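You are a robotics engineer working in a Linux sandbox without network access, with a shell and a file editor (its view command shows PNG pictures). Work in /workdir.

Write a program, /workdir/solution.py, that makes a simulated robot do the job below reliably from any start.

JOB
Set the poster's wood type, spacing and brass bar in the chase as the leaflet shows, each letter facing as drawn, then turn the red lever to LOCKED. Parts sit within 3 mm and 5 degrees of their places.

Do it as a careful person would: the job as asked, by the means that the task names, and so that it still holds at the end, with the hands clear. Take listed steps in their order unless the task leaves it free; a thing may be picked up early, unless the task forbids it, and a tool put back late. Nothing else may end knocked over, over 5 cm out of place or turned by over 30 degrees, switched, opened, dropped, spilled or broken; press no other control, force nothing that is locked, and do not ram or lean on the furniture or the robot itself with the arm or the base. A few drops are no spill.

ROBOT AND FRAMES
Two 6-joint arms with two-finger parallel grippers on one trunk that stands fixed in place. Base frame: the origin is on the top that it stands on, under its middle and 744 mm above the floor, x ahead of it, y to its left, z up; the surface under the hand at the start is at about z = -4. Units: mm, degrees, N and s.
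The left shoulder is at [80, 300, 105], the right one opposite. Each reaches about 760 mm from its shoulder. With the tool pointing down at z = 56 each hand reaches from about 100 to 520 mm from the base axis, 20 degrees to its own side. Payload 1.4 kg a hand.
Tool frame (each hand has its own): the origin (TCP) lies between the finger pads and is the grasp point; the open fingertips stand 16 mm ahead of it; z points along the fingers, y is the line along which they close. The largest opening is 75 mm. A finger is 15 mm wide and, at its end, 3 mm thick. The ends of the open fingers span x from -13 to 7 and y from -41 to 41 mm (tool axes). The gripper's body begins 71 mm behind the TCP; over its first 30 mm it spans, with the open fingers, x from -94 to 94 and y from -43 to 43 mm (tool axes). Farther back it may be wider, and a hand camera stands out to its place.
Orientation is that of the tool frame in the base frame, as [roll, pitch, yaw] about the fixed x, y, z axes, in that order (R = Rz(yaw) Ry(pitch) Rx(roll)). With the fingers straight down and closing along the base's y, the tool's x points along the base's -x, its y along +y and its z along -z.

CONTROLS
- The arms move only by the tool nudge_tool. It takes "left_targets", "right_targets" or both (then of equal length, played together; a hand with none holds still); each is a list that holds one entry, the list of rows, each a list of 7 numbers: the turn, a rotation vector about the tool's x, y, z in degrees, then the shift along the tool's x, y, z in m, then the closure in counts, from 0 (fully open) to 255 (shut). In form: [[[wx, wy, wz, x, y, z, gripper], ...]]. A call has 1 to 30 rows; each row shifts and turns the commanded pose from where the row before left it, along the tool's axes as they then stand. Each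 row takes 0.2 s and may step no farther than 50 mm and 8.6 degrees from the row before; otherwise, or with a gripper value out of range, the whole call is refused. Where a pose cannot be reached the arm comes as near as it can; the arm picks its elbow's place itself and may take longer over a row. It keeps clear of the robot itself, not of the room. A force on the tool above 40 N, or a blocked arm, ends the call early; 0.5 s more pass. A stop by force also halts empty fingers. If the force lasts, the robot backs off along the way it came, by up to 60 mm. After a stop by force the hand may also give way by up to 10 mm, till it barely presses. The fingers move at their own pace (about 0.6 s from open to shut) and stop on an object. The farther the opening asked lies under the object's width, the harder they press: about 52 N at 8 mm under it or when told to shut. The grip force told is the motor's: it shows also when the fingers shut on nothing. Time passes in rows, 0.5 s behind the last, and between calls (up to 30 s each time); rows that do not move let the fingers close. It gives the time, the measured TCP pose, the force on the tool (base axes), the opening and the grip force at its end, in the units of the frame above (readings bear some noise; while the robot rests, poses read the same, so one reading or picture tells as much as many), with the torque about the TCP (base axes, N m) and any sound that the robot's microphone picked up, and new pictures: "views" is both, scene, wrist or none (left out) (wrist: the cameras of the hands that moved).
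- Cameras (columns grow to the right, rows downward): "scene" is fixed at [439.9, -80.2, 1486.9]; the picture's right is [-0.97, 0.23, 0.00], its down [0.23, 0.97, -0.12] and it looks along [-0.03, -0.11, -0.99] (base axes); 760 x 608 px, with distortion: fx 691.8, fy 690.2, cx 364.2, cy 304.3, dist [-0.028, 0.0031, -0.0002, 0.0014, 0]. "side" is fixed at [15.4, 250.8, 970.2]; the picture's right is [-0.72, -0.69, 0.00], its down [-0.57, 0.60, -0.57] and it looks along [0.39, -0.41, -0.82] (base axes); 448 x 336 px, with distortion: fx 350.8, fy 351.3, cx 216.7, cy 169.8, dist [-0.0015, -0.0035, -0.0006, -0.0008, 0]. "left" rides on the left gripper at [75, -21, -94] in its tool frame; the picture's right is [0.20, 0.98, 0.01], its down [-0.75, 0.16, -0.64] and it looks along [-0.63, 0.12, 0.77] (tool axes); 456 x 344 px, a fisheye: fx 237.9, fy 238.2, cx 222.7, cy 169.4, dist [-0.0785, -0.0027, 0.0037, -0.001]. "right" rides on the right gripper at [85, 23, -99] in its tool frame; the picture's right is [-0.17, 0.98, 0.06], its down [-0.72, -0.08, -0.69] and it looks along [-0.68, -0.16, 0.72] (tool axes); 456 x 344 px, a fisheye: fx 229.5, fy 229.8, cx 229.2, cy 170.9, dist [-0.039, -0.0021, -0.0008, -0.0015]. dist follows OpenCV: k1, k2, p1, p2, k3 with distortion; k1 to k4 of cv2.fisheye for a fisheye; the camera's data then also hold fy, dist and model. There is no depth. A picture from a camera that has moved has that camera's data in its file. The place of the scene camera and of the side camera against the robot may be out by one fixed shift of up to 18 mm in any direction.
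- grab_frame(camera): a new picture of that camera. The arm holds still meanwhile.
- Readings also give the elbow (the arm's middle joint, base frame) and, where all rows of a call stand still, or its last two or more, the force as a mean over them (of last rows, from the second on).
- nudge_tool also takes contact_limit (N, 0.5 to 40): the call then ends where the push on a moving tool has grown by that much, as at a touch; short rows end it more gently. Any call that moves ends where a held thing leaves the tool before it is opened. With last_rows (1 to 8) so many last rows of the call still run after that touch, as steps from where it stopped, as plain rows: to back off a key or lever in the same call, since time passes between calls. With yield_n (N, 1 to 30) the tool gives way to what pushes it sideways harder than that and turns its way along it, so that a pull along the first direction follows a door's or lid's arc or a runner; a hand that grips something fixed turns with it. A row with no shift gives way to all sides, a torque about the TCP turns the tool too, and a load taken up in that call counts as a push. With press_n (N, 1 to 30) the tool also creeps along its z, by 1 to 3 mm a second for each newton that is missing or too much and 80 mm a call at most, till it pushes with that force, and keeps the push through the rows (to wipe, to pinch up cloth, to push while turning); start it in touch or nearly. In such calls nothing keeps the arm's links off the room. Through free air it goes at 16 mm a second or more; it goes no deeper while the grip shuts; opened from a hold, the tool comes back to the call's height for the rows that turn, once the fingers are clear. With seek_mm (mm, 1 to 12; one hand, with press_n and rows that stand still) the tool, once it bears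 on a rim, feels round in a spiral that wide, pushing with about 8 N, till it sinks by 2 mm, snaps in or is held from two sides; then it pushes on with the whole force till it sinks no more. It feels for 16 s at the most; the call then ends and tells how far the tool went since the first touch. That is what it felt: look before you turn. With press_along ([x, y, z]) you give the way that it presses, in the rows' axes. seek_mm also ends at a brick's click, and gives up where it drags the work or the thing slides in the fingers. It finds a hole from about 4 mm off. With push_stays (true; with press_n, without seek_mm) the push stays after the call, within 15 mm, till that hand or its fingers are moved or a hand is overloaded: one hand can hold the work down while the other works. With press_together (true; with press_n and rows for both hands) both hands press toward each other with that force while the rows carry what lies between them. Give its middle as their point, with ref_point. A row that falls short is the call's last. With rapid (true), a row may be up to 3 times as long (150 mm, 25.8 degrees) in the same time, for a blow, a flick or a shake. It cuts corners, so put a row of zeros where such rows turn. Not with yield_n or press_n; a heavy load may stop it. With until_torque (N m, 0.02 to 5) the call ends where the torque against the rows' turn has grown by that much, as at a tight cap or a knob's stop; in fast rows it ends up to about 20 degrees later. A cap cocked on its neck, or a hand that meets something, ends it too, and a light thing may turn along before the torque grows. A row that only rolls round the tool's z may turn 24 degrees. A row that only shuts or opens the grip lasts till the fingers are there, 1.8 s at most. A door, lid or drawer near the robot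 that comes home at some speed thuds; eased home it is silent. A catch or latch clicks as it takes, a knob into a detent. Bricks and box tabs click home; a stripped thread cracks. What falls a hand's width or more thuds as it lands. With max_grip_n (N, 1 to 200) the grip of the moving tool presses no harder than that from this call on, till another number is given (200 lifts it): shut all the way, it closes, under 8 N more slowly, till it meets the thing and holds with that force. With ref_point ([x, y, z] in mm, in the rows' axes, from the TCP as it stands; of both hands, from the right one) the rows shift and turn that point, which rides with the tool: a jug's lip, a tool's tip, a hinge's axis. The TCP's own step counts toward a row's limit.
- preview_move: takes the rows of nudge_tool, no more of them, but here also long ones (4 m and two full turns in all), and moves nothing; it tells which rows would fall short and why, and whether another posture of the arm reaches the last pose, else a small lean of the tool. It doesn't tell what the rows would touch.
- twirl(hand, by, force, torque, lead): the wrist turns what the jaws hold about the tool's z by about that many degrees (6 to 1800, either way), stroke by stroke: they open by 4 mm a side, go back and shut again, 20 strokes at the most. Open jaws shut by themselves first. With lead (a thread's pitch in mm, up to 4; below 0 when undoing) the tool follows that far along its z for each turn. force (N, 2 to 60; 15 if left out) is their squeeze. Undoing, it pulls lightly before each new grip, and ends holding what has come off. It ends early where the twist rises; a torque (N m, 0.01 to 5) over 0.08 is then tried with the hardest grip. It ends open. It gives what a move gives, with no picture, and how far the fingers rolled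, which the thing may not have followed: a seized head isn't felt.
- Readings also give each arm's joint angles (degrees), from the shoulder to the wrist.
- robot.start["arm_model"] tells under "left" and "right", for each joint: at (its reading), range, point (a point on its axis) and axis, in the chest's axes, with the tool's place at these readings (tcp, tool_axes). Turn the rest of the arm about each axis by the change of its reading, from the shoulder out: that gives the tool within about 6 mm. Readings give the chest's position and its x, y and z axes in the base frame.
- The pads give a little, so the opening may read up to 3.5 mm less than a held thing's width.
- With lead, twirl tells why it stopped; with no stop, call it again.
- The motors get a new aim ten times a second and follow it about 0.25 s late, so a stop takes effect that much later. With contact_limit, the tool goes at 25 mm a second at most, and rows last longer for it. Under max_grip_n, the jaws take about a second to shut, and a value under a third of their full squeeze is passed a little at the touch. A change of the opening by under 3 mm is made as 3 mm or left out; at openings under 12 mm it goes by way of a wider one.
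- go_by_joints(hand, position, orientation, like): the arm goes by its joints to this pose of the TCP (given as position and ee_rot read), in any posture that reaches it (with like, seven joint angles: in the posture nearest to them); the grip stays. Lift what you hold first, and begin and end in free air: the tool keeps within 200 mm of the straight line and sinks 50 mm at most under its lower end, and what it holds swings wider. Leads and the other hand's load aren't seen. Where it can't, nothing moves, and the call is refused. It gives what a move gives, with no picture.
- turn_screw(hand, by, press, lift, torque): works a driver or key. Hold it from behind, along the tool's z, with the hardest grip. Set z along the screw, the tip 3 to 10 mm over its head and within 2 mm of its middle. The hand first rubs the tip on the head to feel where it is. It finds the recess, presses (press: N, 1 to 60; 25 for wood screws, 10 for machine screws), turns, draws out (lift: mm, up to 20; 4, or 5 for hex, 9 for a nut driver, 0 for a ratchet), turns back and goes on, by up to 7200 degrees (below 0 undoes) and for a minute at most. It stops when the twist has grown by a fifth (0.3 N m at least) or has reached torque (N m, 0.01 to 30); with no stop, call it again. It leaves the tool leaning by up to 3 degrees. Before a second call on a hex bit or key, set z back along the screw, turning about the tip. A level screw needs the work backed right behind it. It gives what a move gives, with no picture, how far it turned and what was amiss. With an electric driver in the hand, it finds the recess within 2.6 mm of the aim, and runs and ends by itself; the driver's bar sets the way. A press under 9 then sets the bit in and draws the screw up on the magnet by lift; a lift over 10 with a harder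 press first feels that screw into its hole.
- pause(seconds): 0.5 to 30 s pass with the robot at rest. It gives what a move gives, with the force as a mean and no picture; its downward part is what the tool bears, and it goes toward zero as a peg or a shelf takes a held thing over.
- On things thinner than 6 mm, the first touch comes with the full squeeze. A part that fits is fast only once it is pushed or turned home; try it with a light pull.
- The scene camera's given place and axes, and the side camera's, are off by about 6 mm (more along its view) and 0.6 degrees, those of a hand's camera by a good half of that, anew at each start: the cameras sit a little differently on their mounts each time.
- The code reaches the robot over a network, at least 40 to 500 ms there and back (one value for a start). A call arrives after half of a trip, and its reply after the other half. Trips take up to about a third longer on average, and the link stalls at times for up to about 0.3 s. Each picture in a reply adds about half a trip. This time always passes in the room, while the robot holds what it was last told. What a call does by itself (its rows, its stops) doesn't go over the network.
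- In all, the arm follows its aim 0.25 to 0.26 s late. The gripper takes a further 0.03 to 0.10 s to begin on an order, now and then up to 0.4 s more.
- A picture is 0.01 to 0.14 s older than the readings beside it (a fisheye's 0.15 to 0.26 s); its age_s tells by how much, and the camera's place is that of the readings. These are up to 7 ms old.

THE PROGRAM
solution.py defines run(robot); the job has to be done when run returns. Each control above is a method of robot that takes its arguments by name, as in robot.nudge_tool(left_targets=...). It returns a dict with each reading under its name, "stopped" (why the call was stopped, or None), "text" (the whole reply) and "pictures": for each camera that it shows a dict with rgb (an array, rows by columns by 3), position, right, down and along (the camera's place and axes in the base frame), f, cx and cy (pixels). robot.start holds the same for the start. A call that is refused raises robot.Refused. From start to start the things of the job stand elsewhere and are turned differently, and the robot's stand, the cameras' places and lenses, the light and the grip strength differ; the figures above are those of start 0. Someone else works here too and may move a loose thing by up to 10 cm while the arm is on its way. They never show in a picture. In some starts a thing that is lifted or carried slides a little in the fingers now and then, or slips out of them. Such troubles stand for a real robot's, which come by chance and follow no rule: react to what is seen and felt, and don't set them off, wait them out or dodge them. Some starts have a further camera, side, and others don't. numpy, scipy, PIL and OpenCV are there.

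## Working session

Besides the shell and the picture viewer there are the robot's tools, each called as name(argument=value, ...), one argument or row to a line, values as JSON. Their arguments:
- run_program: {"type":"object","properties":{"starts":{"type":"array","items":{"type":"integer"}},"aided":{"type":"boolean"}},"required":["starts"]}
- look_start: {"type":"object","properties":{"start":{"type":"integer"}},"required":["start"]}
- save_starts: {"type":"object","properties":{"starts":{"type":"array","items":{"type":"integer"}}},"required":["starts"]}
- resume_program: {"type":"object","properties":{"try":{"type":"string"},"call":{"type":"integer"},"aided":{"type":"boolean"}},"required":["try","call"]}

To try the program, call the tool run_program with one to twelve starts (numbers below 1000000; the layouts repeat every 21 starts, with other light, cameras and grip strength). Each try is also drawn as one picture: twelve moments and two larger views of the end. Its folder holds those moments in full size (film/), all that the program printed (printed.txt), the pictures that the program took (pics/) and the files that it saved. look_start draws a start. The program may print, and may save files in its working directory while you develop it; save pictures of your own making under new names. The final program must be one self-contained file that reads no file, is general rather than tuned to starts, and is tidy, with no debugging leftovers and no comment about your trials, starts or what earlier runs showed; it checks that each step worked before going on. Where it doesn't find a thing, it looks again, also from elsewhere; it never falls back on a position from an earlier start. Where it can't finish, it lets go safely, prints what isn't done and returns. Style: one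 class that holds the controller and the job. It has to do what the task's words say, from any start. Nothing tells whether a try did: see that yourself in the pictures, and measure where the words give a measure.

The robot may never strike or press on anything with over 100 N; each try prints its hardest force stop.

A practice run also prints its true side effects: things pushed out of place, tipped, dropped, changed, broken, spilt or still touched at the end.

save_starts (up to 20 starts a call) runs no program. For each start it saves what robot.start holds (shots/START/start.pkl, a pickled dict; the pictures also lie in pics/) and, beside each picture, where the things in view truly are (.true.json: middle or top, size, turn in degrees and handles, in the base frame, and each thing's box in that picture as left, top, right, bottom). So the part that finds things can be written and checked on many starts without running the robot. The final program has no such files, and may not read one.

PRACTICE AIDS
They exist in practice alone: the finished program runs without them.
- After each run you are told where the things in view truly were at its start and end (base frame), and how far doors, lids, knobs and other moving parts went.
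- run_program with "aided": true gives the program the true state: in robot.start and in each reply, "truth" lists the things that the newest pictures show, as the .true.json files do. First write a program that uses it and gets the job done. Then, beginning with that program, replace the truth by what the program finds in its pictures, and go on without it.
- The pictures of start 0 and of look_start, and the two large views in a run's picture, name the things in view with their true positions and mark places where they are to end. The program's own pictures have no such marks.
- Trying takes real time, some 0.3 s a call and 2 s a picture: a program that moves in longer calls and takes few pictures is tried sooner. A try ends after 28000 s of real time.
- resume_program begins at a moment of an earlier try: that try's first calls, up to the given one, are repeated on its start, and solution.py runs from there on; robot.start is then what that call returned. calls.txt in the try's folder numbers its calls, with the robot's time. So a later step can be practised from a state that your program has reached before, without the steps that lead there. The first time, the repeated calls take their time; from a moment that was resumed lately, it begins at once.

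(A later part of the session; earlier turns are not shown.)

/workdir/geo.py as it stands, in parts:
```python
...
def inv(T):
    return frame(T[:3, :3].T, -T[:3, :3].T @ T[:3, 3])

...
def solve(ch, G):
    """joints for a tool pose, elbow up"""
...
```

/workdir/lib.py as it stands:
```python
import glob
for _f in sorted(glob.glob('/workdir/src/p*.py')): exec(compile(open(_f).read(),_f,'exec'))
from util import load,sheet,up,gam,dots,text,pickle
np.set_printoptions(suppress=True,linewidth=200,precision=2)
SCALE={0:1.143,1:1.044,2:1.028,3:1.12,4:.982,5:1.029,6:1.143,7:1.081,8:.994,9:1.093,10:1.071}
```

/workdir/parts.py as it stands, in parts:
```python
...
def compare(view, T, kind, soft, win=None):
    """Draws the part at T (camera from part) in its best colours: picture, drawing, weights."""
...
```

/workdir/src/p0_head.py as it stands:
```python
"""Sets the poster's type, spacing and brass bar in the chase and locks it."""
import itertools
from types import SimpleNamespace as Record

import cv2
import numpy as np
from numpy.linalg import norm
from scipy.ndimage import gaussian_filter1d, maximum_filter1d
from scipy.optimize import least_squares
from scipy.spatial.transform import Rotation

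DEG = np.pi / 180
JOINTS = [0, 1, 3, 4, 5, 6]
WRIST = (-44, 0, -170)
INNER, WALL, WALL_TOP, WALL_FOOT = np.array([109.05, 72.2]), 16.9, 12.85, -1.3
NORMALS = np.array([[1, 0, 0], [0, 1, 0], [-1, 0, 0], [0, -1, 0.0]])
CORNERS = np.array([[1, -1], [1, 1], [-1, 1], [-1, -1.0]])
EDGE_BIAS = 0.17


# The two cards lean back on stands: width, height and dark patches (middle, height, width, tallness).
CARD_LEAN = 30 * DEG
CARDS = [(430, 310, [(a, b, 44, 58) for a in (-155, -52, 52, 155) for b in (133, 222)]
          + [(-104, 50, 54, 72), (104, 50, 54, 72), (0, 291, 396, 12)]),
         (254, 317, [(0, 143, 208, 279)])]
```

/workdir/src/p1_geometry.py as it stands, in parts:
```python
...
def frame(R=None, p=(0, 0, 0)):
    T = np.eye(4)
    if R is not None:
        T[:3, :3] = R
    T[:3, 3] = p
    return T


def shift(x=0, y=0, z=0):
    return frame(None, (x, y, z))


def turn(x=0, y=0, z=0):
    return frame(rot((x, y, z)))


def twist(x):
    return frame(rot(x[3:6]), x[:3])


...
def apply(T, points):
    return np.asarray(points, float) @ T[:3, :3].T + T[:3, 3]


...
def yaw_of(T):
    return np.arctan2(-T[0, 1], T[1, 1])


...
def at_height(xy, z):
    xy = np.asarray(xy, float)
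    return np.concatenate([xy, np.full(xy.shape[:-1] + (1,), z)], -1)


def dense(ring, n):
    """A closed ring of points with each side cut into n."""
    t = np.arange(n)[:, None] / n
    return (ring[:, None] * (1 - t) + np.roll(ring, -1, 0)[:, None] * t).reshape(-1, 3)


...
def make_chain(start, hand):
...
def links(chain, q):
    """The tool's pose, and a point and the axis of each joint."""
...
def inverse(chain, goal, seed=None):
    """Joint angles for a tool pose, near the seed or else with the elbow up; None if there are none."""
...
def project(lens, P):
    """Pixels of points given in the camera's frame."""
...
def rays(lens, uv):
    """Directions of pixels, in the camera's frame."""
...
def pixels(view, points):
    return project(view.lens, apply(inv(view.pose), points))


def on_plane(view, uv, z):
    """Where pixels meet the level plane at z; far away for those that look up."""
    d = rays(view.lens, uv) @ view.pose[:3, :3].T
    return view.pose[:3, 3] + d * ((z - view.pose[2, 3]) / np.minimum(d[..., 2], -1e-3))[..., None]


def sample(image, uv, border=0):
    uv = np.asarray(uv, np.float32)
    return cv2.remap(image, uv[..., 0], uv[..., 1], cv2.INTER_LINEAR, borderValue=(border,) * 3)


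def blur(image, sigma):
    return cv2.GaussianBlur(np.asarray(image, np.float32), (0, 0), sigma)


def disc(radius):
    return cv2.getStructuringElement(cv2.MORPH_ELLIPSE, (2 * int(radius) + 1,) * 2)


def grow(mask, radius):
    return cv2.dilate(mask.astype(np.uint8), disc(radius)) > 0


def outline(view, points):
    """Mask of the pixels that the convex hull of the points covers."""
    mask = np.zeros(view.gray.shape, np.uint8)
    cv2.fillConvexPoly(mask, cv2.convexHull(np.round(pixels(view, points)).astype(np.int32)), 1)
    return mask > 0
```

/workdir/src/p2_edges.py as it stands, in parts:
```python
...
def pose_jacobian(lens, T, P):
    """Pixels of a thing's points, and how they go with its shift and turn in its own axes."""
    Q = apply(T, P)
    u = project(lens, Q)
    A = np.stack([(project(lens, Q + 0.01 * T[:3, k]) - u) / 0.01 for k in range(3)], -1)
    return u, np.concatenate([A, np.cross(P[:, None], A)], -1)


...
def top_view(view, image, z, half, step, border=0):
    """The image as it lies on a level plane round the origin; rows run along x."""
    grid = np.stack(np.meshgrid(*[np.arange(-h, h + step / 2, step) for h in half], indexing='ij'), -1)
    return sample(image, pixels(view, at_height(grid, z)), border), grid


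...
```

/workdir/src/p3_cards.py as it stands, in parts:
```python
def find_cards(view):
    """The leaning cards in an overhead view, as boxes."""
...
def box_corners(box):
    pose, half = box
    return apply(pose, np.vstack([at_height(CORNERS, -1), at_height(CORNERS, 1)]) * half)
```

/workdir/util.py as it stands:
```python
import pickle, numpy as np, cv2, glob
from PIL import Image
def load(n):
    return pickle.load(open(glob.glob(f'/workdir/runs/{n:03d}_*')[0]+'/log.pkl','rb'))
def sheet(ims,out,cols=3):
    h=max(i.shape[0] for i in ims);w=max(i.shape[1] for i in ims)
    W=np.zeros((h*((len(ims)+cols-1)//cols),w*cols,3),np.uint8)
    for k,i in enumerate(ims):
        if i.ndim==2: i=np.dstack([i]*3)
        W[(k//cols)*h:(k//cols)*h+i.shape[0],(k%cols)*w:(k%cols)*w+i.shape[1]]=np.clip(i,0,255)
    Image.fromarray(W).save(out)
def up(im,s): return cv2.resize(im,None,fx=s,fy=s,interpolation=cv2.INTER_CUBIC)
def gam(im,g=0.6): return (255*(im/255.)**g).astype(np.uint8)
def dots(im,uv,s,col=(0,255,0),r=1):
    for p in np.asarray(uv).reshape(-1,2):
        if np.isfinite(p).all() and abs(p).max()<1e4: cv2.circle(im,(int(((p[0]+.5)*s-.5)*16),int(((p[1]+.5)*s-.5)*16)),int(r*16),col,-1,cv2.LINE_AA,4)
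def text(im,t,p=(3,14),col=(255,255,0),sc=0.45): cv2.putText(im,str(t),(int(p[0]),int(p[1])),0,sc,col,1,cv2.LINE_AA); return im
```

View /workdir/v/a.png

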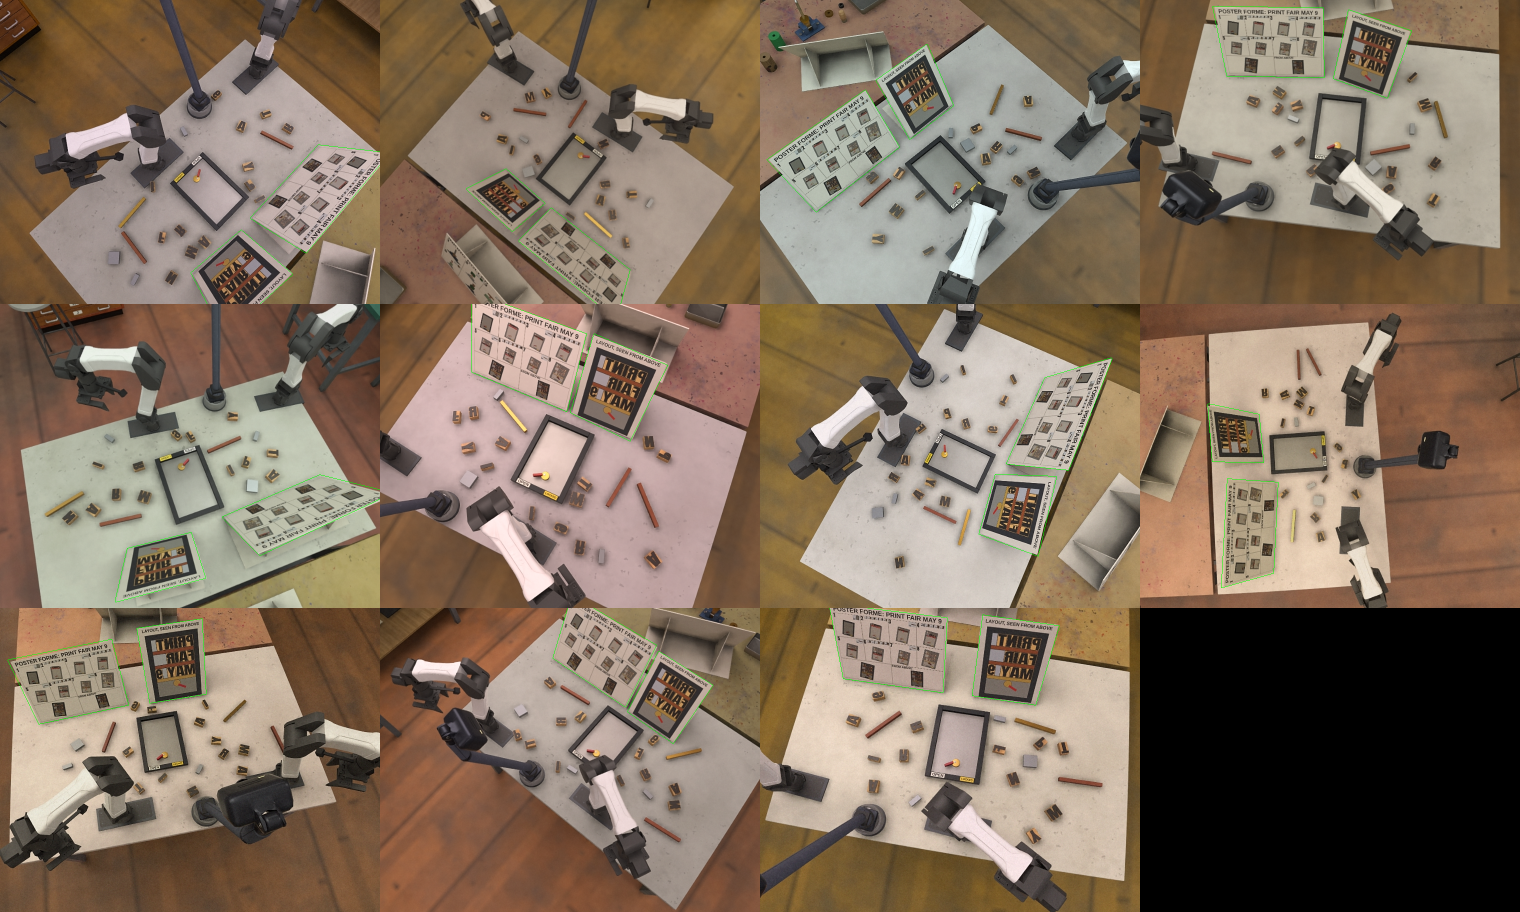

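```bash
cd /workdir && sed -i '/print(\[round/d' src/p3_cards.py && cat >> src/p0_head.py <<'E'
# Parts: x along the width, y to the top of the letter, z up.
WIDTH = {'P': 25.5, 'R': 28.3, 'I': 14.1, 'N': 31.1, 'T': 27, 'F': 22.7, 'A': 32.6, 'M': 39.7, 'Y': 29.7, '9': 24.1}
SIZE = {**{letter: (width, 40, 22) for letter, width in WIDTH.items()},
        'narrow': (16.6, 40, 14.1), 'wide': (44.9, 40, 14.1), 'reglet': (142.8, 12, 14.1), 'bar': (142.8, 12, 14.1)}
HALF = {kind: np.array(size) / 2 for kind, size in SIZE.items()}
STRIPS = ('reglet', 'bar')
SPACERS = ('narrow', 'wide')
EITHER_WAY = ('I', 'N') + SPACERS + STRIPS
RELIEF = 2.5
CAP = 19.2
GLYPH = {
    'I': [[(-6.1, -CAP), (-6.1, CAP), (6.1, CAP), (6.1, -CAP)]],
    'T': [[(-12.4, CAP), (12.4, CAP), (12.4, 11.6), (5.6, 11.6), (5.6, -CAP), (-5.6, -CAP), (-5.6, 11.6),
           (-12.4, 11.6)]],
    'F': [[(10.4, -CAP), (-0.6, -CAP), (-0.6, -2.3), (-9.3, -2.3), (-9.3, 5.3), (-0.6, 5.3), (-0.6, 11.6),
           (-10.4, 11.6), (-10.4, CAP), (10.4, CAP)]],
    'R': [[(13.4, CAP), (13.4, -CAP), (2.3, -CAP), (2.3, -2.8), (-2.3, -3.2), (-2.3, -CAP), (-13.2, -CAP), (-13, -4),
           (-9, 0.5), (-13, 5), (-13, 13), (-10, 17.5), (-4, CAP)],
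          [(-2.3, 4.5), (2.3, 4.5), (2.3, 11.7), (-2.3, 11.7)]],
    'P': [[(12, CAP), (12, -CAP), (1, -CAP), (1, -3.5), (-6, -3), (-11.5, 2), (-12, 12), (-9, 17.5), (-3, CAP)],
          [(-2.5, 4), (1, 4), (1, 11.7), (-2.5, 11.7)]],
    'N': [[(-14.7, -CAP), (-14.7, CAP), (-4.7, CAP), (-4.7, 1), (4.5, CAP), (14.7, CAP), (14.7, -CAP), (4.7, -CAP),
           (4.7, -1), (-4.5, -CAP)]],
    'A': [[(-15.4, -CAP), (-9.3, CAP), (9.3, CAP), (15.4, -CAP), (4.2, -CAP), (3.2, -13), (-3.2, -13), (-4.2, -CAP)],
          [(-2.5, -5.7), (2.5, -5.7), (0, 12)]],
    'M': [[(-19, -CAP), (-19, CAP), (-4, CAP), (0, -1), (4, CAP), (19, CAP), (19, -CAP), (10, -CAP), (10, 6),
           (4, -CAP), (-4, -CAP), (-10, 6), (-10, -CAP)]],
    'Y': [[(-14, CAP), (-3, CAP), (0, 8), (3, CAP), (14, CAP), (5.3, -6), (5.3, -CAP), (-5.3, -CAP), (-5.3, -6)]],
    '9': [[(-11, 11), (-8, 17), (0, CAP), (8, 17), (11, 11), (11, 0), (8, -4.5), (-1.5, -4), (-1.5, -11), (1.5, -11),
           (2, -7.5), (11, -7.5), (10.5, -14), (6, -18.3), (-3, -CAP), (-8.5, -17), (-11, -11)],
          [(-1.7, 2.5), (1.7, 2.5), (1.7, 11.5), (-1.7, 11.5)]],
}

# Colours are relative to the bare table; TONES turns them into lightness, warmth and tint.
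INK = (0.35, 0.34, 0.34)
COLOUR = {**dict.fromkeys(GLYPH, (0.9, 0.7, 0.46)), **dict.fromkeys(SPACERS, (0.72, 0.75, 0.83)),
          'reglet': (0.73, 0.4, 0.31), 'bar': (0.95, 0.78, 0.36)}
TONES = np.array([[1 / 3, 1 / 3, 1 / 3], [1.5, 0, -1.5], [1, -2, 1]], np.float32).T


E
cat > src/p4_parts.py <<'E'
# ------------------------------------------------------- parts in pictures


def level(view):
    """Gives the view its picture in colours relative to the bare table round each pixel."""
    size = view.gray.shape[::-1]
    small = cv2.resize(view.rgb, None, fx=0.25, fy=0.25, interpolation=cv2.INTER_AREA)
    free = cv2.resize(view.hidden.astype(np.float32), small.shape[1::-1], interpolation=cv2.INTER_AREA) == 0
    table = np.ones_like(small)
    for tolerance, dimmest, width in ((0.1, 0.55, 12), (0.06, 0.7, 6), (0.04, 0.8, 4)):
        light, warmth, tint = np.moveaxis(small / table @ TONES, -1, 0)
        bare = free & (np.hypot(warmth, tint) < tolerance * 1.5) & (light > dimmest) & (light < 2 - dimmest)
        table = (blur(small * bare[..., None], width) + 0.01 * table) / (blur(bare, width)[..., None] + 0.01)
    view.image = view.rgb / cv2.resize(table, size)


def seen_from(view, pose):
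    """A pose in the camera's frame, in units."""
    T = inv(view.pose) @ pose
    return frame(T[:3, :3], T[:3, 3] / view.scale)


@functools.lru_cache(None)
def faces(kind, sides):
    """A part's faces from back to front: labels 1 to 3 by their axis, 4 and 5 for the flank and face of the glyph."""
    low, high = -HALF[kind], HALF[kind] - [0, 0, RELIEF * (kind in GLYPH)]
    body = []
    for axis in np.flatnonzero(sides):
        corners = np.roll(at_height(CORNERS, sides[axis]), axis + 1, axis=1)
        body.append((int(axis) + 1, [dense(np.where(corners > 0, high, low), 12 if kind in STRIPS else 3)]))
    glyph = [(label, [dense(at_height(ring, high[2] + RELIEF * rise), 2) for ring in GLYPH[kind]])
             for label, rise in ((4, 0), (4, 0.5), (5, 1)) if kind in GLYPH]
    ordered = body + glyph if sides[2] > 0 else glyph + body
    ends = iter(np.cumsum([len(ring) for _, rings in ordered for ring in rings]))
    spans = [(label, [np.s_[end - len(ring):end] for ring, end in zip(rings, ends)]) for label, rings in ordered]
    return np.vstack([ring for _, rings in ordered for ring in rings]), spans


def render(kind, eye, to_pixels, shape, fine):
    """The share of each pixel that each of a part's five kinds of face covers."""
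    points, spans = faces(kind, tuple(np.sign(eye) * (np.abs(eye) > HALF[kind])))
    uv = np.round(((np.clip(to_pixels(points), -3000, 3000) + 0.5) * fine - 0.5) * 16).astype(np.int32)
    labels = np.zeros((shape[0] * fine, shape[1] * fine), np.uint8)
    for label, rings in spans:
        cv2.fillPoly(labels, [uv[ring] for ring in rings], label, shift=4)
    return np.stack([cv2.resize(cv2.compare(labels, k, cv2.CMP_EQ), shape[::-1], interpolation=cv2.INTER_AREA)
                     for k in range(1, 6)], -1).astype(np.float32) / 255


def usual_colours(kind, pose):
    light = 0.65 + 0.35 * np.abs(pose[2, [0, 1, 2, 0, 2]])
    return (np.array([COLOUR[kind]] * 3 + [INK] * 2) * light[:, None]).astype(np.float32)


def draw(view, kind, pose, softness):
    """The part as it would look there, in the colours that suit the picture best."""
    T = seen_from(view, pose)
    uv = project(view.lens, dense(box_corners((T, HALF[kind])), 4))
    pad = 7 + 4 * softness
    low, high = np.clip([uv.min(0) - pad, uv.max(0) + pad], 0, view.gray.shape[::-1]).astype(int)
    if (high - low).min() < 8:
        return None
    crop = np.s_[low[1]:high[1], low[0]:high[0]]
    seen, free = view.image[crop], ~view.hidden[crop]
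    cover = blur(render(kind, inv(T)[:3, 3], lambda P: project(view.lens, apply(T, P)) - low, free.shape, 4), 0.8)
    body = cover.sum(2)
    use = free & (blur(body, 0.7 + softness) > 0.02)
    if (body * free).sum() < 15:
        return None
    outside = ((blur(body, 0.7) < 0.03) & free) + np.float32(1e-6)
    ground = blur(seen * outside[..., None], 2.5) / blur(outside, 2.5)[..., None]
    A, y = cover[use], (seen - (1 - body)[..., None] * ground)[use]
    weight, usual = np.ones((len(A), 1), np.float32), usual_colours(kind, pose)
    for _ in range(2):
        colours = np.linalg.solve(A.T @ (A * weight) + 0.5 * np.eye(5), A.T @ (y * weight) + 0.5 * usual)
        weight = 1 / (1 + ((A @ colours - y) ** 2).sum(1, keepdims=True) / 0.15 ** 2)
    drawn = cover @ colours.astype(np.float32) + (1 - body)[..., None] * ground
    return Record(T=T, low=low, seen=seen, drawn=drawn, use=use, free=free, cover=cover, body=body, ground=ground,
                  colours=colours, usual=usual)


def fit_part(view, kind, guess, sigma, steps=(2, 1.5, 1, 0.7, 0.7, 0.7)):
    """Refines a part's pose on the picture; sigma is the doubt in the guess, in the part's axes."""
    x, prior, half = np.zeros(6), np.diag(1 / np.square(sigma)), HALF[kind]
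    pose = guess
    for softness in steps:
        d = draw(view, kind, pose, softness)
        if d is None:
            return None
        error = blur((d.drawn - d.seen) * d.free[..., None], softness)[d.use]
        down, right = np.gradient(blur(d.drawn, softness), axis=(0, 1))
        eye = inv(d.T)[:3, 3]
        ray = rays(view.lens, np.argwhere(d.use)[:, ::-1] + d.low) @ d.T[:3, :3] + 1e-9
        a, b = (-half - eye) / ray, (half - eye) / ray
        depth = np.minimum(np.minimum(a, b).max(1), np.maximum(a, b).min(1))
        flow = pose_jacobian(view.lens, d.T, np.clip(eye + ray * depth[:, None], -half, half))[1]
        J = -(right[d.use][:, :, None] * flow[:, None, 0] + down[d.use][:, :, None] * flow[:, None, 1]).reshape(-1, 6)
        square = (error ** 2).sum(1)
        weight = np.repeat(1 / (np.median(square) + square / 9 + 1e-5), 3) / (4 + 12 * softness ** 2)
        x -= np.linalg.solve(J.T @ (J * weight[:, None]) + prior, J.T @ (weight * error.ravel()) + prior @ x)
        pose = guess @ twist(np.r_[x[:3] * view.scale, x[3:]])
    return rate(view, kind, pose)


def rate(view, kind, pose):
    """How much of the picture the part explains (gain), and what share it leaves unexplained (misfit)."""
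    d = draw(view, kind, pose, 0)
    if d is None:
        return None
    light = np.clip((d.colours * d.usual).sum(1) / (d.usual ** 2).sum(1), 0.5, 1.7)
    colours = (0.3 * d.colours + 0.7 * d.usual * light[:, None]).astype(np.float32)
    shade = np.clip(d.ground.mean(2, keepdims=True), 0.75, 1.1)
    drawn = d.cover @ colours + (1 - d.body)[..., None] * shade
    bare, left = (((d.seen - other)[d.use] @ TONES) ** 2 for other in (shade, drawn))
    return Record(kind=kind, pose=pose, gain=bare.sum() - 3 * left.sum(), misfit=left.sum() / bare.sum(),
                  hue_misfit=left[:, 1].sum() / bare[:, 1].sum(), shown=(d.body * d.free).sum() / d.body.sum(), d=d)


def guesses(view, spot, reach, kinds):
    """For each kind and way round, the pose on the table that best matches the picture round the spot."""
    step, found = 1.8 * view.scale, []
    eye = view.pose[:3, 3]
    free = (~view.hidden).astype(np.float32)
    tones = blur(view.image - 1, max(0.3, 0.4 * step * view.lens['f'] / norm(eye - spot))) @ TONES
    for kind in kinds:
        half = HALF[kind] * view.scale
        top = spot[2] + 2 * half[2]
        n = int(norm(half[:2]) / step + 2 * half[2] * min(norm((eye - spot)[:2]) / (eye[2] - spot[2]), 1) / step) + 2
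        m = int((reach + half[0] * (kind in STRIPS)) / step)
        grid = spot[:2] + step * np.stack(np.meshgrid(*[np.arange(-n - m, n + m + 1)] * 2), -1)
        uv = pixels(view, at_height(grid, top))
        seen, weight = sample(tones, uv), sample(free, uv)[..., None]
        layers = np.dstack([seen, np.ones_like(weight), (seen ** 2).sum(2)]) * weight

        def flatten(points):
            way = apply(pose, points * view.scale) - eye
            return (eye[:2] + way[:, :2] * ((top - eye[2]) / way[:, 2:]) - spot[:2]) / step + n

        best = {}
        for yaw in range(0, 180 if kind in EITHER_WAY else 360, 4 if kind in STRIPS else 12):
            pose = shift(*spot) @ shift(z=half[2]) @ turn(z=yaw * DEG)
            cover = blur(render(kind, apply(inv(pose), eye) / view.scale, flatten, (2 * n + 1,) * 2, 2), 0.7)
            drawn = cover @ ((usual_colours(kind, pose) - 1) @ TONES)
            pattern = np.dstack([4 * drawn, -2 * (drawn ** 2).sum(2), -cover.sum(2)])
            _, gain, _, (column, row) = cv2.minMaxLoc(cv2.matchTemplate(layers, pattern, cv2.TM_CCORR))
            best[yaw] = (gain, kind, shift(*(grid[row + n, column + n] - spot[:2])) @ pose)
        gains = np.array([gain for gain, _, _ in best.values()])
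        found += [g for g, peak in zip(best.values(), maximum_filter1d(gains, 5, mode='wrap')) if g[0] == peak]
    return sorted(found, key=lambda g: -g[0])


def identify(view, spot, reach, kinds):
    """The best fitting parts round a spot on the table, best first."""
    rough = guesses(view, spot, reach, kinds)
    rough = [g for g in rough[:8] if g[0] > rough[0][0] - 0.3 * abs(rough[0][0])]
    fits = [fit_part(view, kind, pose, (6, 6, view.doubt, 0.01, 0.01, 0.2)) for _, kind, pose in rough]
    return sorted(filter(None, fits), key=lambda fit: -fit.gain)


def find_parts(view, region, floor):
    """The parts that lie on the plane z = floor within a region of the picture."""
    view = Record(**vars(view))
    light, warmth, _ = np.moveaxis(blur(view.image, 2) @ TONES, -1, 0)
    parts = []
    for strength, kinds in ((warmth / 0.12, (*GLYPH, *STRIPS)), (-warmth / 0.08 * (light > 0.45), SPACERS)):
        strength = strength * (region & ~view.hidden)
        for _ in range(40):
            _, peak, _, seed = cv2.minMaxLoc(strength)
            if peak < 1:
                break
            spot = at_height(on_plane(view, seed, floor + 12)[:2], floor)
            fits = identify(view, spot, 28, kinds)
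            strength[outline(view, box_corners((shift(*spot[:2], floor + 12), 12)))] = 0
            if DEBUG: DEBUG.append((seed, peak, fits))
            if fits and fits[0].misfit < 0.3 and fits[0].hue_misfit < 0.5 and fits[0].shown > 0.4:
                covered = grow(outline(view, dense(box_corners((fits[0].pose, HALF[fits[0].kind] * view.scale)), 4)), 1)
                strength[grow(covered, 3)] = 0
                view.hidden = view.hidden | covered
                parts.append(fits)
    return parts


E
sed -i 's/^import itertools/import functools\nimport itertools/' src/p0_head.py; echo 'DEBUG=[0]' >> lib.py
cat > b5.py <<'E'
from lib import *
import lib,time,sys
from multiprocessing import Pool
cv2.setNumThreads(1)
S=[x for x in pickle.load(open('scenes.pkl','rb')) if x[3] is not None]
def kind(n): return n[-1].upper() if 'letter' in n else n.split()[0]
def work(a):
    s,v,r,st=a; t=time.time(); v.scale=SCALE[s%21]; v.doubt=.5
    rgb=v.lens['rgb'].astype(np.float32); g,_=top_view(v,rgb,0,(200,450),10); g=g.reshape(-1,3); l=g.mean(1)
    v.rgb=rgb/np.median(g[(l>np.percentile(l,40))&(l<np.percentile(l,90))],0)
    for b in find_cards(v): v.hidden|=outline(v,box_corners(b))
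    v.hidden|=outline(v,box_corners((shift(z=6),np.r_[(INNER+WALL)*v.scale,8])))
    level(v); region=outline(v,box_corners((shift(),[400,620,0])))
    T=blur(v.image-1,1)@TONES; big=cv2.morphologyEx((norm(T,axis=2)>.22).astype(np.uint8),cv2.MORPH_OPEN,disc(20)); v.hidden|=grow(big,3)
    del DEBUG[1:]; P=find_parts(v,region,-3)
    return s,v,P,DEBUG[1:],time.time()-t,st['truth']
R=Pool(2).map(work,S); pickle.dump(R,open('det.pkl','wb')); ims=[]
for s,v,P,D,t,truth in R:
    print(s,'%.0fs'%t,len(D),' '.join('%s:%.2f/%.2f'%(f[0].kind[:3],f[0].misfit,f[0].hue_misfit) for f in sorted(P,key=lambda f:f[0].kind)))
    im=np.clip(v.image*190,0,255).astype(np.uint8); im[v.hidden]//=2
    for seed,pk,f in D: cv2.circle(im,seed,1,(255,0,255),-1)
    im=np.ascontiguousarray(top_view(v,im,12,(400,650),2)[0][::-1,::-1])
    for f in P: text(im,f[0].kind[:3],((650-f[0].pose[1,3])/2+10,(400-f[0].pose[0,3])/2-6),(0,0,255))
    ims.append(im[40:])
sheet(ims,'v/a.png',3)
E
python3 b5.py
```

```text
1 37s 38 9:0.08/0.08 A:0.12/0.12 A:0.12/0.16 F:0.07/0.07 I:0.12/0.13 M:0.09/0.22 N:0.08/0.21 P:0.11/0.12 R:0.08/0.11 R:0.08/0.22 T:0.09/0.10 T:0.27/0.31 Y:0.12/0.12 Y:0.30/0.37 bar:0.02/0.01 nar:0.19/0.18 nar:0.23/0.29 nar:0.21/0.19 nar:0.22/0.24 reg:0.04/0.03 reg:0.08/0.09 wid:0.08/0.20
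10 33s 37 9:0.05/0.12 A:0.07/0.08 A:0.07/0.10 F:0.07/0.07 I:0.07/0.11 I:0.07/0.14 M:0.11/0.13 N:0.10/0.21 P:0.09/0.08 R:0.10/0.16 R:0.11/0.19 T:0.06/0.06 T:0.26/0.30 Y:0.07/0.06 bar:0.06/0.06 bar:0.24/0.26 reg:0.06/0.05 reg:0.03/0.02 wid:0.19/0.28
23 23s 51 9:0.06/0.06 A:0.08/0.07 A:0.07/0.05 I:0.09/0.10 I:0.10/0.18 M:0.08/0.12 N:0.09/0.14 P:0.07/0.05 R:0.11/0.09 R:0.13/0.18 T:0.07/0.05 Y:0.12/0.13 bar:0.04/0.02 nar:0.16/0.15 nar:0.14/0.28 nar:0.19/0.20 reg:0.07/0.07 reg:0.03/0.02 wid:0.25/0.22 wid:0.20/0.22
28 28s 59 A:0.08/0.15 A:0.08/0.14 F:0.11/0.14 I:0.07/0.15 I:0.07/0.20 M:0.08/0.11 N:0.08/0.11 P:0.21/0.36 R:0.07/0.17 R:0.07/0.20 T:0.06/0.06 Y:0.08/0.10 bar:0.04/0.03 reg:0.05/0.04 reg:0.10/0.12 wid:0.17/0.19
3 29s 33 9:0.10/0.10 A:0.07/0.10 A:0.09/0.11 F:0.08/0.09 I:0.10/0.15 I:0.09/0.17 M:0.06/0.17 N:0.12/0.22 P:0.09/0.10 R:0.08/0.19 R:0.09/0.22 T:0.11/0.15 T:0.19/0.11 Y:0.07/0.07 bar:0.05/0.03 nar:0.10/0.21 nar:0.23/0.41 reg:0.05/0.07 reg:0.06/0.07
42 28s 42 9:0.14/0.19 A:0.06/0.08 A:0.08/0.10 F:0.10/0.10 I:0.08/0.15 I:0.15/0.32 N:0.11/0.16 P:0.07/0.08 P:0.02/0.03 R:0.12/0.13 R:0.11/0.22 Y:0.10/0.11 bar:0.18/0.24 nar:0.09/0.14 reg:0.03/0.02 reg:0.04/0.03
46 30s 28 9:0.07/0.07 A:0.07/0.09 F:0.15/0.07 I:0.05/0.05 I:0.08/0.09 M:0.05/0.14 N:0.10/0.17 P:0.07/0.06 R:0.09/0.13 R:0.08/0.14 T:0.07/0.08 Y:0.06/0.04 bar:0.03/0.01 bar:0.21/0.21 nar:0.14/0.15 nar:0.09/0.24 reg:0.04/0.04 reg:0.08/0.10 wid:0.15/0.22
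5 33s 65 9:0.06/0.17 A:0.07/0.15 A:0.10/0.21 F:0.09/0.15 I:0.06/0.22 I:0.06/0.36 M:0.07/0.14 N:0.09/0.22 P:0.07/0.09 R:0.09/0.19 R:0.06/0.21 T:0.09/0.12 Y:0.07/0.10 reg:0.05/0.06 reg:0.06/0.07
50 25s 55 9:0.08/0.10 A:0.07/0.15 A:0.06/0.14 F:0.11/0.16 I:0.08/0.12 I:0.07/0.10 M:0.08/0.15 N:0.06/0.21 P:0.09/0.11 R:0.08/0.21 T:0.14/0.21 Y:0.07/0.11 reg:0.10/0.23 reg:0.10/0.02 reg:0.04/0.05
6 26s 56 9:0.09/0.08 A:0.06/0.09 A:0.07/0.08 F:0.09/0.07 I:0.10/0.12 I:0.17/0.37 N:0.12/0.21 P:0.10/0.07 R:0.10/0.12 R:0.11/0.19 T:0.08/0.08 Y:0.07/0.06 bar:0.04/0.02 nar:0.21/0.29 nar:0.21/0.25 reg:0.03/0.03 reg:0.06/0.08
9 23s 30 9:0.06/0.09 A:0.06/0.13 A:0.06/0.10 F:0.05/0.06 I:0.07/0.25 M:0.05/0.18 N:0.08/0.21 P:0.07/0.10 R:0.08/0.19 R:0.08/0.22 T:0.06/0.07 Y:0.06/0.06 bar:0.03/0.02 nar:0.12/0.05 nar:0.11/0.10 reg:0.02/0.02 reg:0.08/0.17 wid:0.10/0.07 wid:0.15/0.20
```

View /workdir/v/a.png

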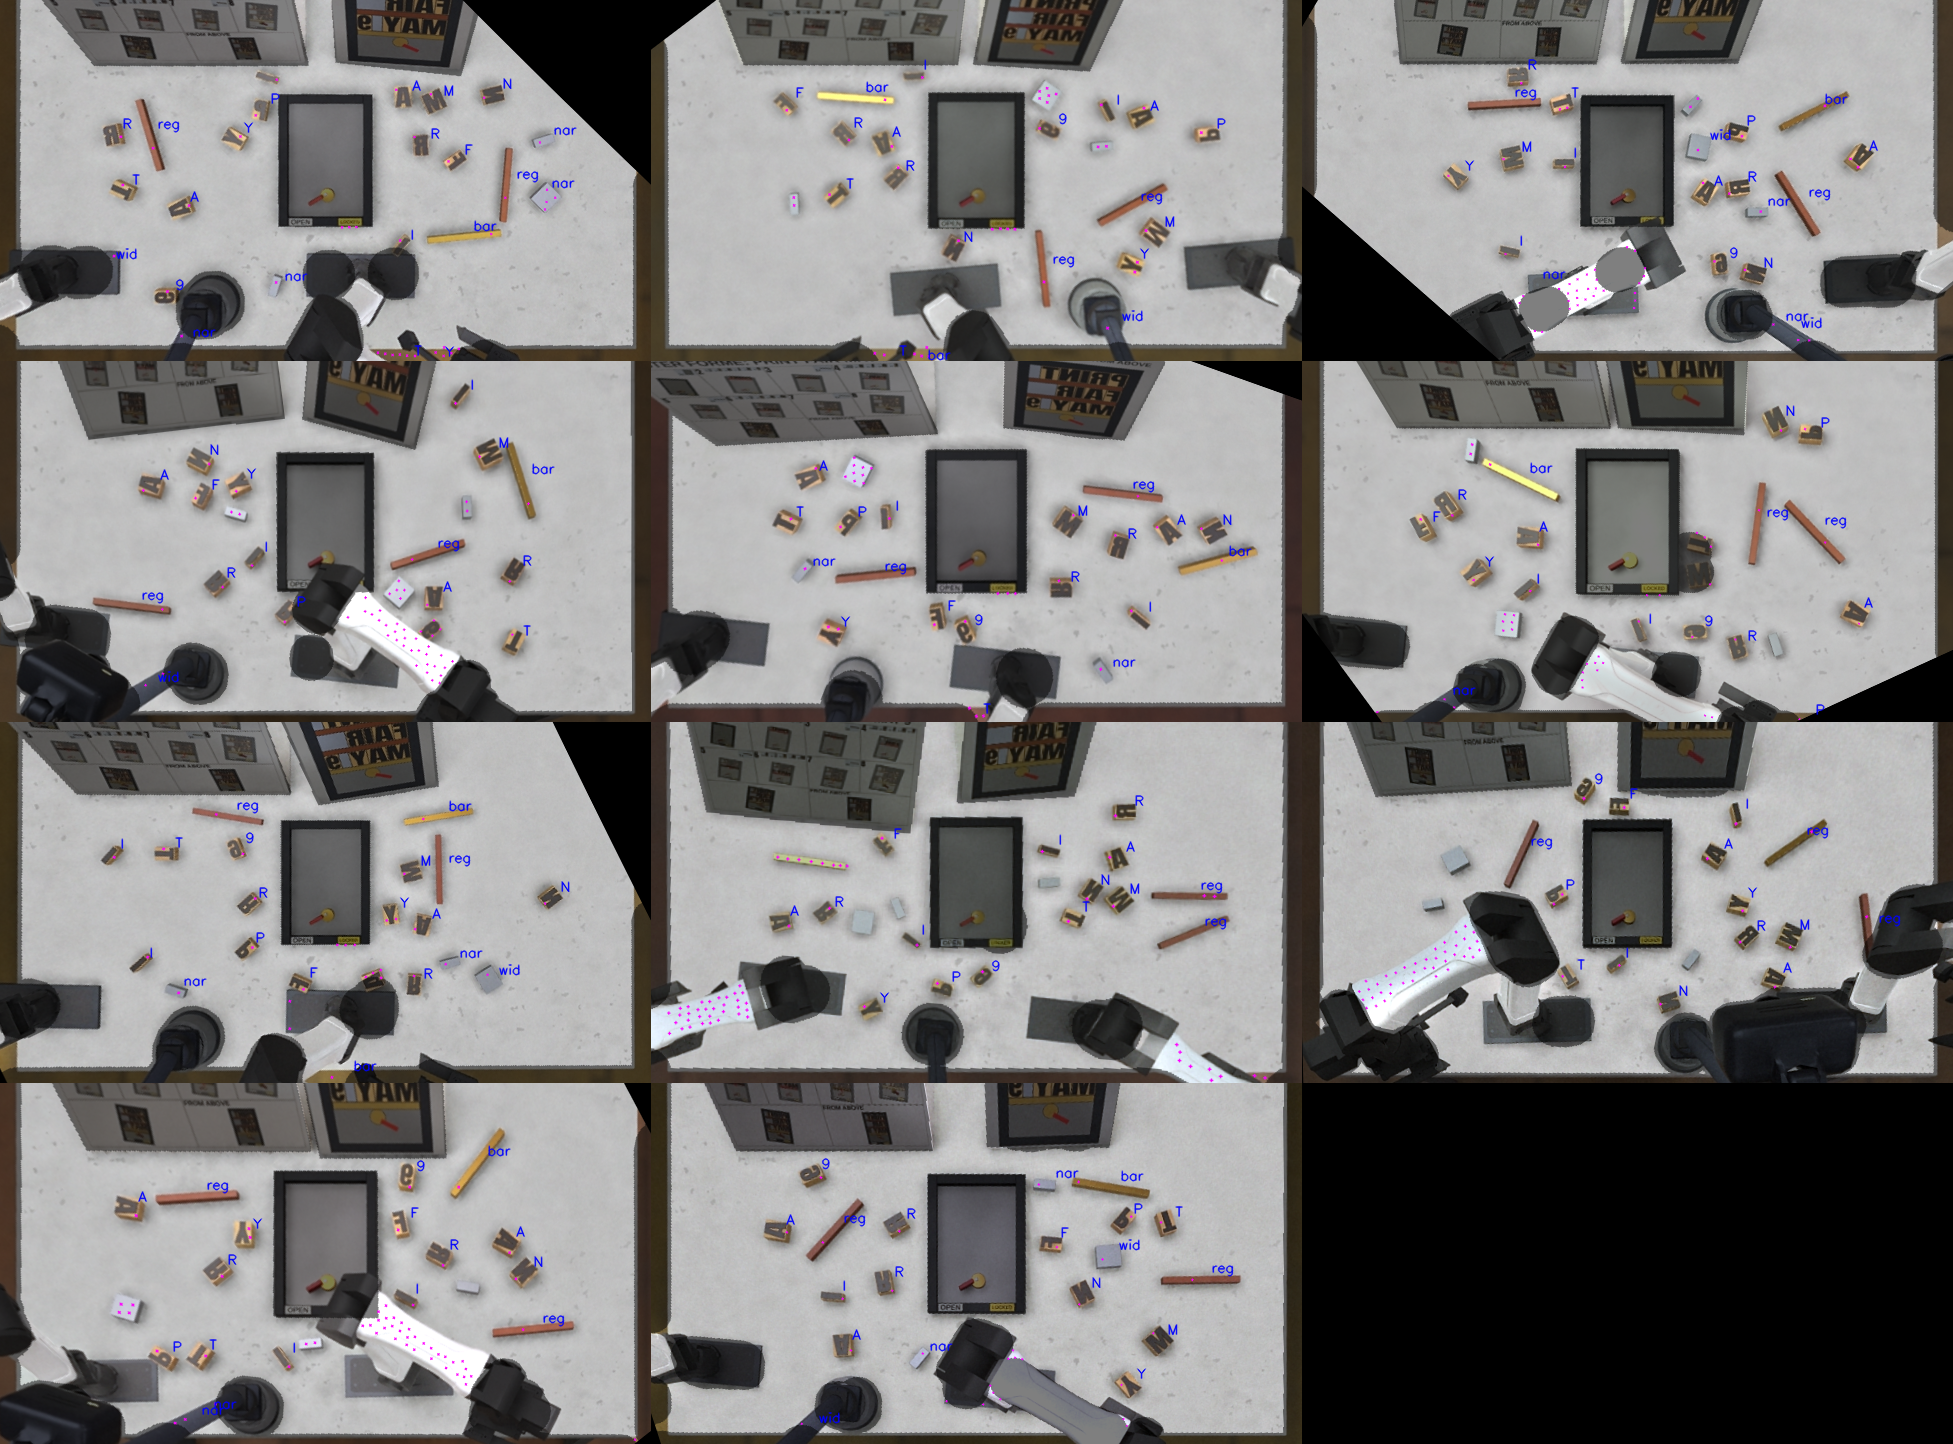

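```bash
cd /workdir && cat > b6.py <<'E'
from lib import *
R=pickle.load(open('det.pkl','rb'))
for name,ks in dict(wood=GLYPH,reglet=['reglet'],bar=['bar']).items():
    C=np.array([f[0].d.colours for r in R for f in r[2] if f[0].kind in ks and f[0].misfit<.12]); W=np.array([f[0].d.cover.sum((0,1)) for r in R for f in r[2] if f[0].kind in ks and f[0].misfit<.12])
    print(name,len(C))
    for k in range(5):
        c=C[W[:,k]>15,k]
        if len(c): print('  ',k,np.median(c,0),np.percentile(c.mean(1),[5,95]),(c/c.mean(1,keepdims=True)).std(0))
ims=[]
for s,v,P,D,t,truth in R:
    L={f[0].kind:f[0].pose[:2,3] for f in P if f[0].misfit<.15 and f[0].pose[0,3]>-350}
    A=np.array([[*t['centre'][:2],*L[t['name'][-1].upper()]] for t in truth if 'letter' in t['name'] and t['name'][-1] in 'pntfmy' and t['name'][-1].upper() in L])
    M=cv2.estimateAffinePartial2D(A[:,:2].copy(),A[:,2:].copy(),ransacReprojThreshold=10)[0]
    for t in truth:
        if 'spacing' in t['name']:
            u=pixels(v,np.r_[M@[*t['centre'][:2],1],8]).round().astype(int); c=v.image[u[1]-20:u[1]+20,u[0]-20:u[0]+20]
            ims.append(text(up(np.clip(c*190,0,255).astype(np.uint8),4),'%d %s'%(s,c[19:22,19:22].mean((0,1))@TONES),col=(255,0,0),sc=.35))
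sheet(ims,'v/a.png',8)
E
python3 b6.py
```

```text
wood 125
   0 [0.59 0.5  0.37] [0.37 0.64] [0.05 0.02 0.06]
   1 [0.64 0.52 0.39] [0.41 0.63] [0.05 0.02 0.06]
   2 [1.09 0.94 0.7 ] [0.67 1.13] [0.04 0.02 0.04]
   3 [0.71 0.59 0.4 ] [0.37 0.75] [0.07 0.02 0.07]
   4 [0.43 0.4  0.37] [0.26 0.54] [0.04 0.02 0.05]
reglet 23
   0 [0.4  0.31 0.18] [0.27 0.33] [0.09 0.08 0.12]
   1 [0.36 0.24 0.18] [0.15 0.36] [0.24 0.09 0.16]
   2 [0.78 0.5  0.39] [0.43 0.64] [0.04 0.05 0.06]
bar 8
   0 [0.57 0.52 0.45] [0.43 0.56] [0.08 0.02 0.1 ]
   1 [0.5  0.4  0.27] [-0.1   0.43] [0.26 0.02 0.25]
   2 [1.02 0.8  0.39] [0.49 1.05] [0.05 0.03 0.04]
```

View /workdir/v/a.png

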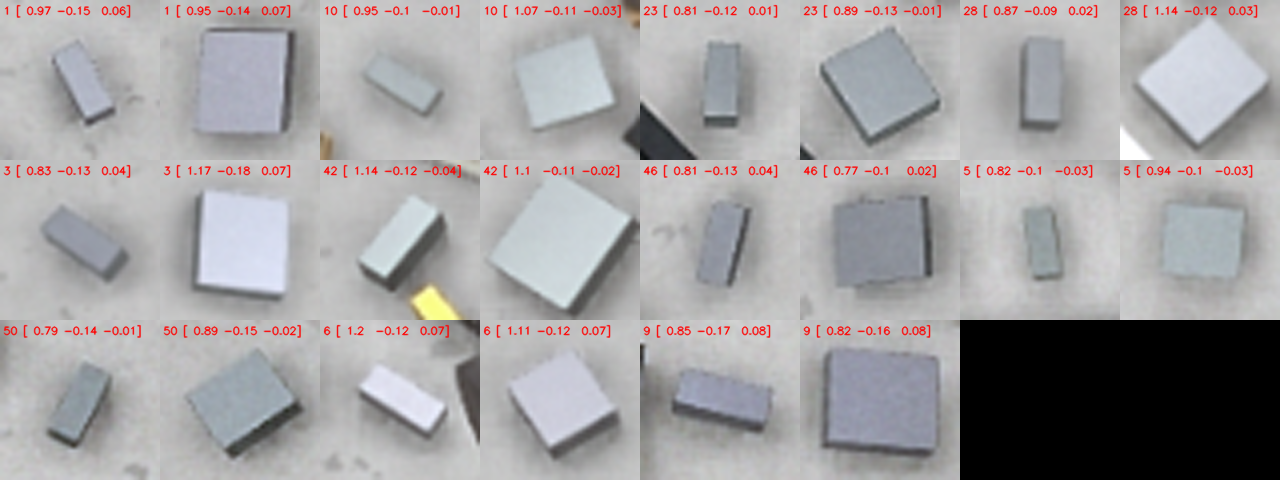

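```bash
cd /workdir && cat > b7.py <<'E'
from lib import *
S=[x for x in pickle.load(open('scenes.pkl','rb')) if x[3] is not None]
DOWN=turn(y=np.pi)
ch={h:make_chain(S[0][3],h) for h in('left','right')}
print(np.degrees(ch['right'].range).T); T,p,a=links(ch['right'],np.radians([0,0,90,90,90,0])); print(p,T[:3,3],apply(inv(T),p[3:]))
def ok(h,G):
    q=inverse(ch[h],G); return q is not None and (q>ch[h].range[:,0]+4*DEG).all() and (q<ch[h].range[:,1]-4*DEG).all()
for z in (20,50,70,100,130,160):
    print(z,[ (lambda r:(min(r),max(r)) if r else None)([r for r in range(40,800,5) if ok('right',shift(60+r,-300,z)@turn(y=-t*DEG)@turn(z=yw*DEG)@DOWN)]) for yw,t in ((0,0),(90,0),(0,10),(0,20),(0,35))])
for s,v,r,st in S:
    C=v.robot@inv(v.pose); sc=SCALE[s%21]; o=''
    for x in (78,26):
      for y in (64,0,-60):
        for h in ch:
            for yw in (90,-90):
                t=[t for t in sorted(range(-30,31,5),key=abs) if all(ok(h,shift(*C[:2,3])@turn(z=yaw_of(C))@shift(x*sc,y*sc,z)@turn(z=yw*DEG)@DOWN@turn(y=t*DEG)) for z in (22,65))]
                if t: o+='%s%s%d '%(h[0],'+' if yw>0 else '-',abs(t[0]))
        o+='| '
    print(s%21,C[:2,3].round(),round(yaw_of(C)/DEG),o)
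E
python3 b7.py
```

```text
[[-148.  -88.    2.  -88.    2. -118.]
 [ 173.  118.  175.   88.  178.  118.]]
[[  59.9  -299.9    64.1 ]
 [  79.9  -299.87  105.  ]
 [  79.84 -299.9   368.97]
 [ 324.83 -299.91  429.02]
 [ 364.37 -299.92  355.02]
 [ 324.85 -299.87  319.76]] [ 280.89 -299.86  188.78] [[ -43.99   -0.04 -240.23]
 [ -83.51   -0.05 -166.23]
 [ -43.99   -0.   -130.97]]
20 [(40, 460), (40, 500), (40, 505), (40, 550), (90, 615)]
50 [(40, 440), (40, 480), (40, 495), (40, 540), (70, 610)]
70 [(40, 425), (55, 465), (40, 485), (40, 530), (65, 600)]
100 [(55, 395), (90, 435), (55, 465), (50, 515), (65, 590)]
130 [(100, 350), (140, 390), (80, 435), (70, 500), (65, 570)]
160 [(190, 260), (230, 300), (120, 400), (90, 475), (70, 555)]
1 [ 291. -235.] 1 l-30 r+0 r-0 | r+0 r-0 | r+0 r-0 | l-25 r+0 r-0 | r+0 r-0 | r+0 r-0 | 
10 [322. 224.] -5 l+0 l-0 | l+0 l-0 | l+0 l-0 r+30 | l+0 l-0 | l+0 l-0 | l+0 l-0 r+25 | 
2 [296. 187.] -3 l+0 l-0 | l+0 l-0 | l+0 l-0 r+20 | l+0 l-0 | l+0 l-0 r+25 | l+0 l-0 r+15 | 
7 [ 321. -232.] 7 l-30 r+0 r-0 | r+0 r-0 | r+0 r-0 | l-25 r+0 r-0 | r+0 r-0 | r+0 r-0 | 
3 [ 372. -212.] 6 r+0 r-0 | r+0 r-0 | r+0 r-0 | l-30 r+0 r-0 | r+0 r-0 | r+0 r-0 | 
0 [ 362. -234.] 6 r+0 r-0 | r+0 r-0 | r+0 r-0 | l-30 r+0 r-0 | r+0 r-0 | r+0 r-0 | 
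4 [ 323. -264.] 1 r+0 r-0 | r+0 r-0 | r+0 r-0 | r+0 r-0 | r+0 r-0 | r+0 r-0 | 
5 [336. -67.] 7 l-5 r+5 r-30 | l-15 r+0 r-0 | l-30 r+0 r-0 | l-0 r+0 | l-10 r+0 r-5 | l-20 r+0 r-0 | 
8 [342. 103.] -2 l+0 l-0 | l+0 l-0 r+25 | l+20 l-0 r+15 | l+0 l-0 r+30 | l+5 l-0 r+15 | l-0 r+5 | 
6 [ 319. -168.] -1 l-25 r+0 r-5 | r+0 r-0 | r+0 r-0 | l-15 r+0 r-20 | l-30 r+0 r-0 | r+0 r-0 | 
9 [ 352. -230.] 5 r+0 r-0 | r+0 r-0 | r+0 r-0 | l-30 r+0 r-0 | r+0 r-0 | r+0 r-0 | 
```

```bash
cd /workdir && df -h . | tail -1; head -c 700 runs/005_start0/calls.txt; echo; ls runs/005_start0/pics | head -5; python3 - <<'E'
import pickle
d=pickle.load(open('/workdir/pv.pkl','rb')); print(len(d))
from util import *
L=load(5)
print(L[74]['r']['text'][:300]); print(L[74]['r']['stopped'])
ims=[gam(L[i]['r']['pictures']['left']['rgb']) for i in (122,124)]
d=pickle.load(open('/workdir/shots/42/start.pkl','rb')); ims.append(gam(up(d['pictures']['scene']['rgb'][0:172,0:228],2)))
d=pickle.load(open('/workdir/shots/25/start.pkl','rb')); ims.append(gam(d['pictures']['scene']['rgb'][::2,::2]))
L=pickle.load(open('/workdir/runs/006_start46/log.pkl','rb')); ims.append(gam(up(L[4]['r']['pictures']['scene']['rgb'][190:362,130:358],2)))
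ims.append(gam(up(L[4]['r']['pictures']['scene']['rgb'][240:412,30:258],2)))
sheet(ims,'/workdir/v/a.png',3)
E
grep -rh "fall short" runs/00[1-4]*/printed.txt | head -3 | cut -c1-400
```

```text
/dev/vda        252G  2.4G   79G   3% /
1 1.8 s nudge_tool
2 4.9 s nudge_tool
3 6.8 s nudge_tool
4 8.6 s nudge_tool
5 10.6 s nudge_tool
6 11.5 s nudge_tool
7 12.3 s nudge_tool
8 13.2 s nudge_tool
9 14.1 s nudge_tool
10 14.9 s nudge_tool
11 15.8 s nudge_tool
12 17.7 s nudge_tool
13 19.6 s nudge_tool
14 20.4 s nudge_tool
15 21.3 s nudge_tool
16 22.2 s nudge_tool
17 23.0 s nudge_tool
18 23.9 s nudge_tool
19 24.8 s nudge_tool
20 25.7 s nudge_tool
21 26.6 s nudge_tool
22 28.5 s nudge_tool
23 30.4 s nudge_tool
24 31.3 s nudge_tool
25 32.2 s nudge_tool
26 33.0 s nudge_tool
27 33.9 s nudge_tool
28 34.8 s nudge_tool
29 35.6 s nudge_tool
30 36.5 s nudge_tool
31 37.4 s nudge_tool
32 39.3 s nudge_tool
33 41.2 s nudge_tool
34 42.0 s nudge_tool
000_left.json
000_left.png
000_right.json
000_right.png
000_scene.json
64
t: 93.2
left_position: [396.1, 295.3, 121.5]
left_ee_rot: [-179.6, -0.5, -180.0]
left_ft_force: [0.1, -0.7, 0.6]
left_moment: [-0.01, 0.02, -0.01]
left_gripper_width: 74.9
left_grip_force: 0.0
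left_joint angles: [0.5, 24.8, 0.0, 75.2, 80.6, 89.6, 0.6]
left_elbow: [191.0, 298.9, 345.0]
right_position
stopped in row 13 (right hand): the force on the tool changed by as much as was asked; the commanded pose now lies on the row's line, as far along as the tool got
{'stopped': None, 'text': 'left hand would fall short: row 1 (row 1: the arm is stretched; short by 275.0 mm and 0.0 degrees; no clear posture reaches the last pose from here)', 'left hand would fall short': 'row 1 (row 1: the arm is stretched; short by 275.0 mm and 0.0 degrees; no clear posture reaches the last pose from here)', 'truth': [{'name': 'poster letter p', 'centre': [569.0, -585.0, 8.0]
```

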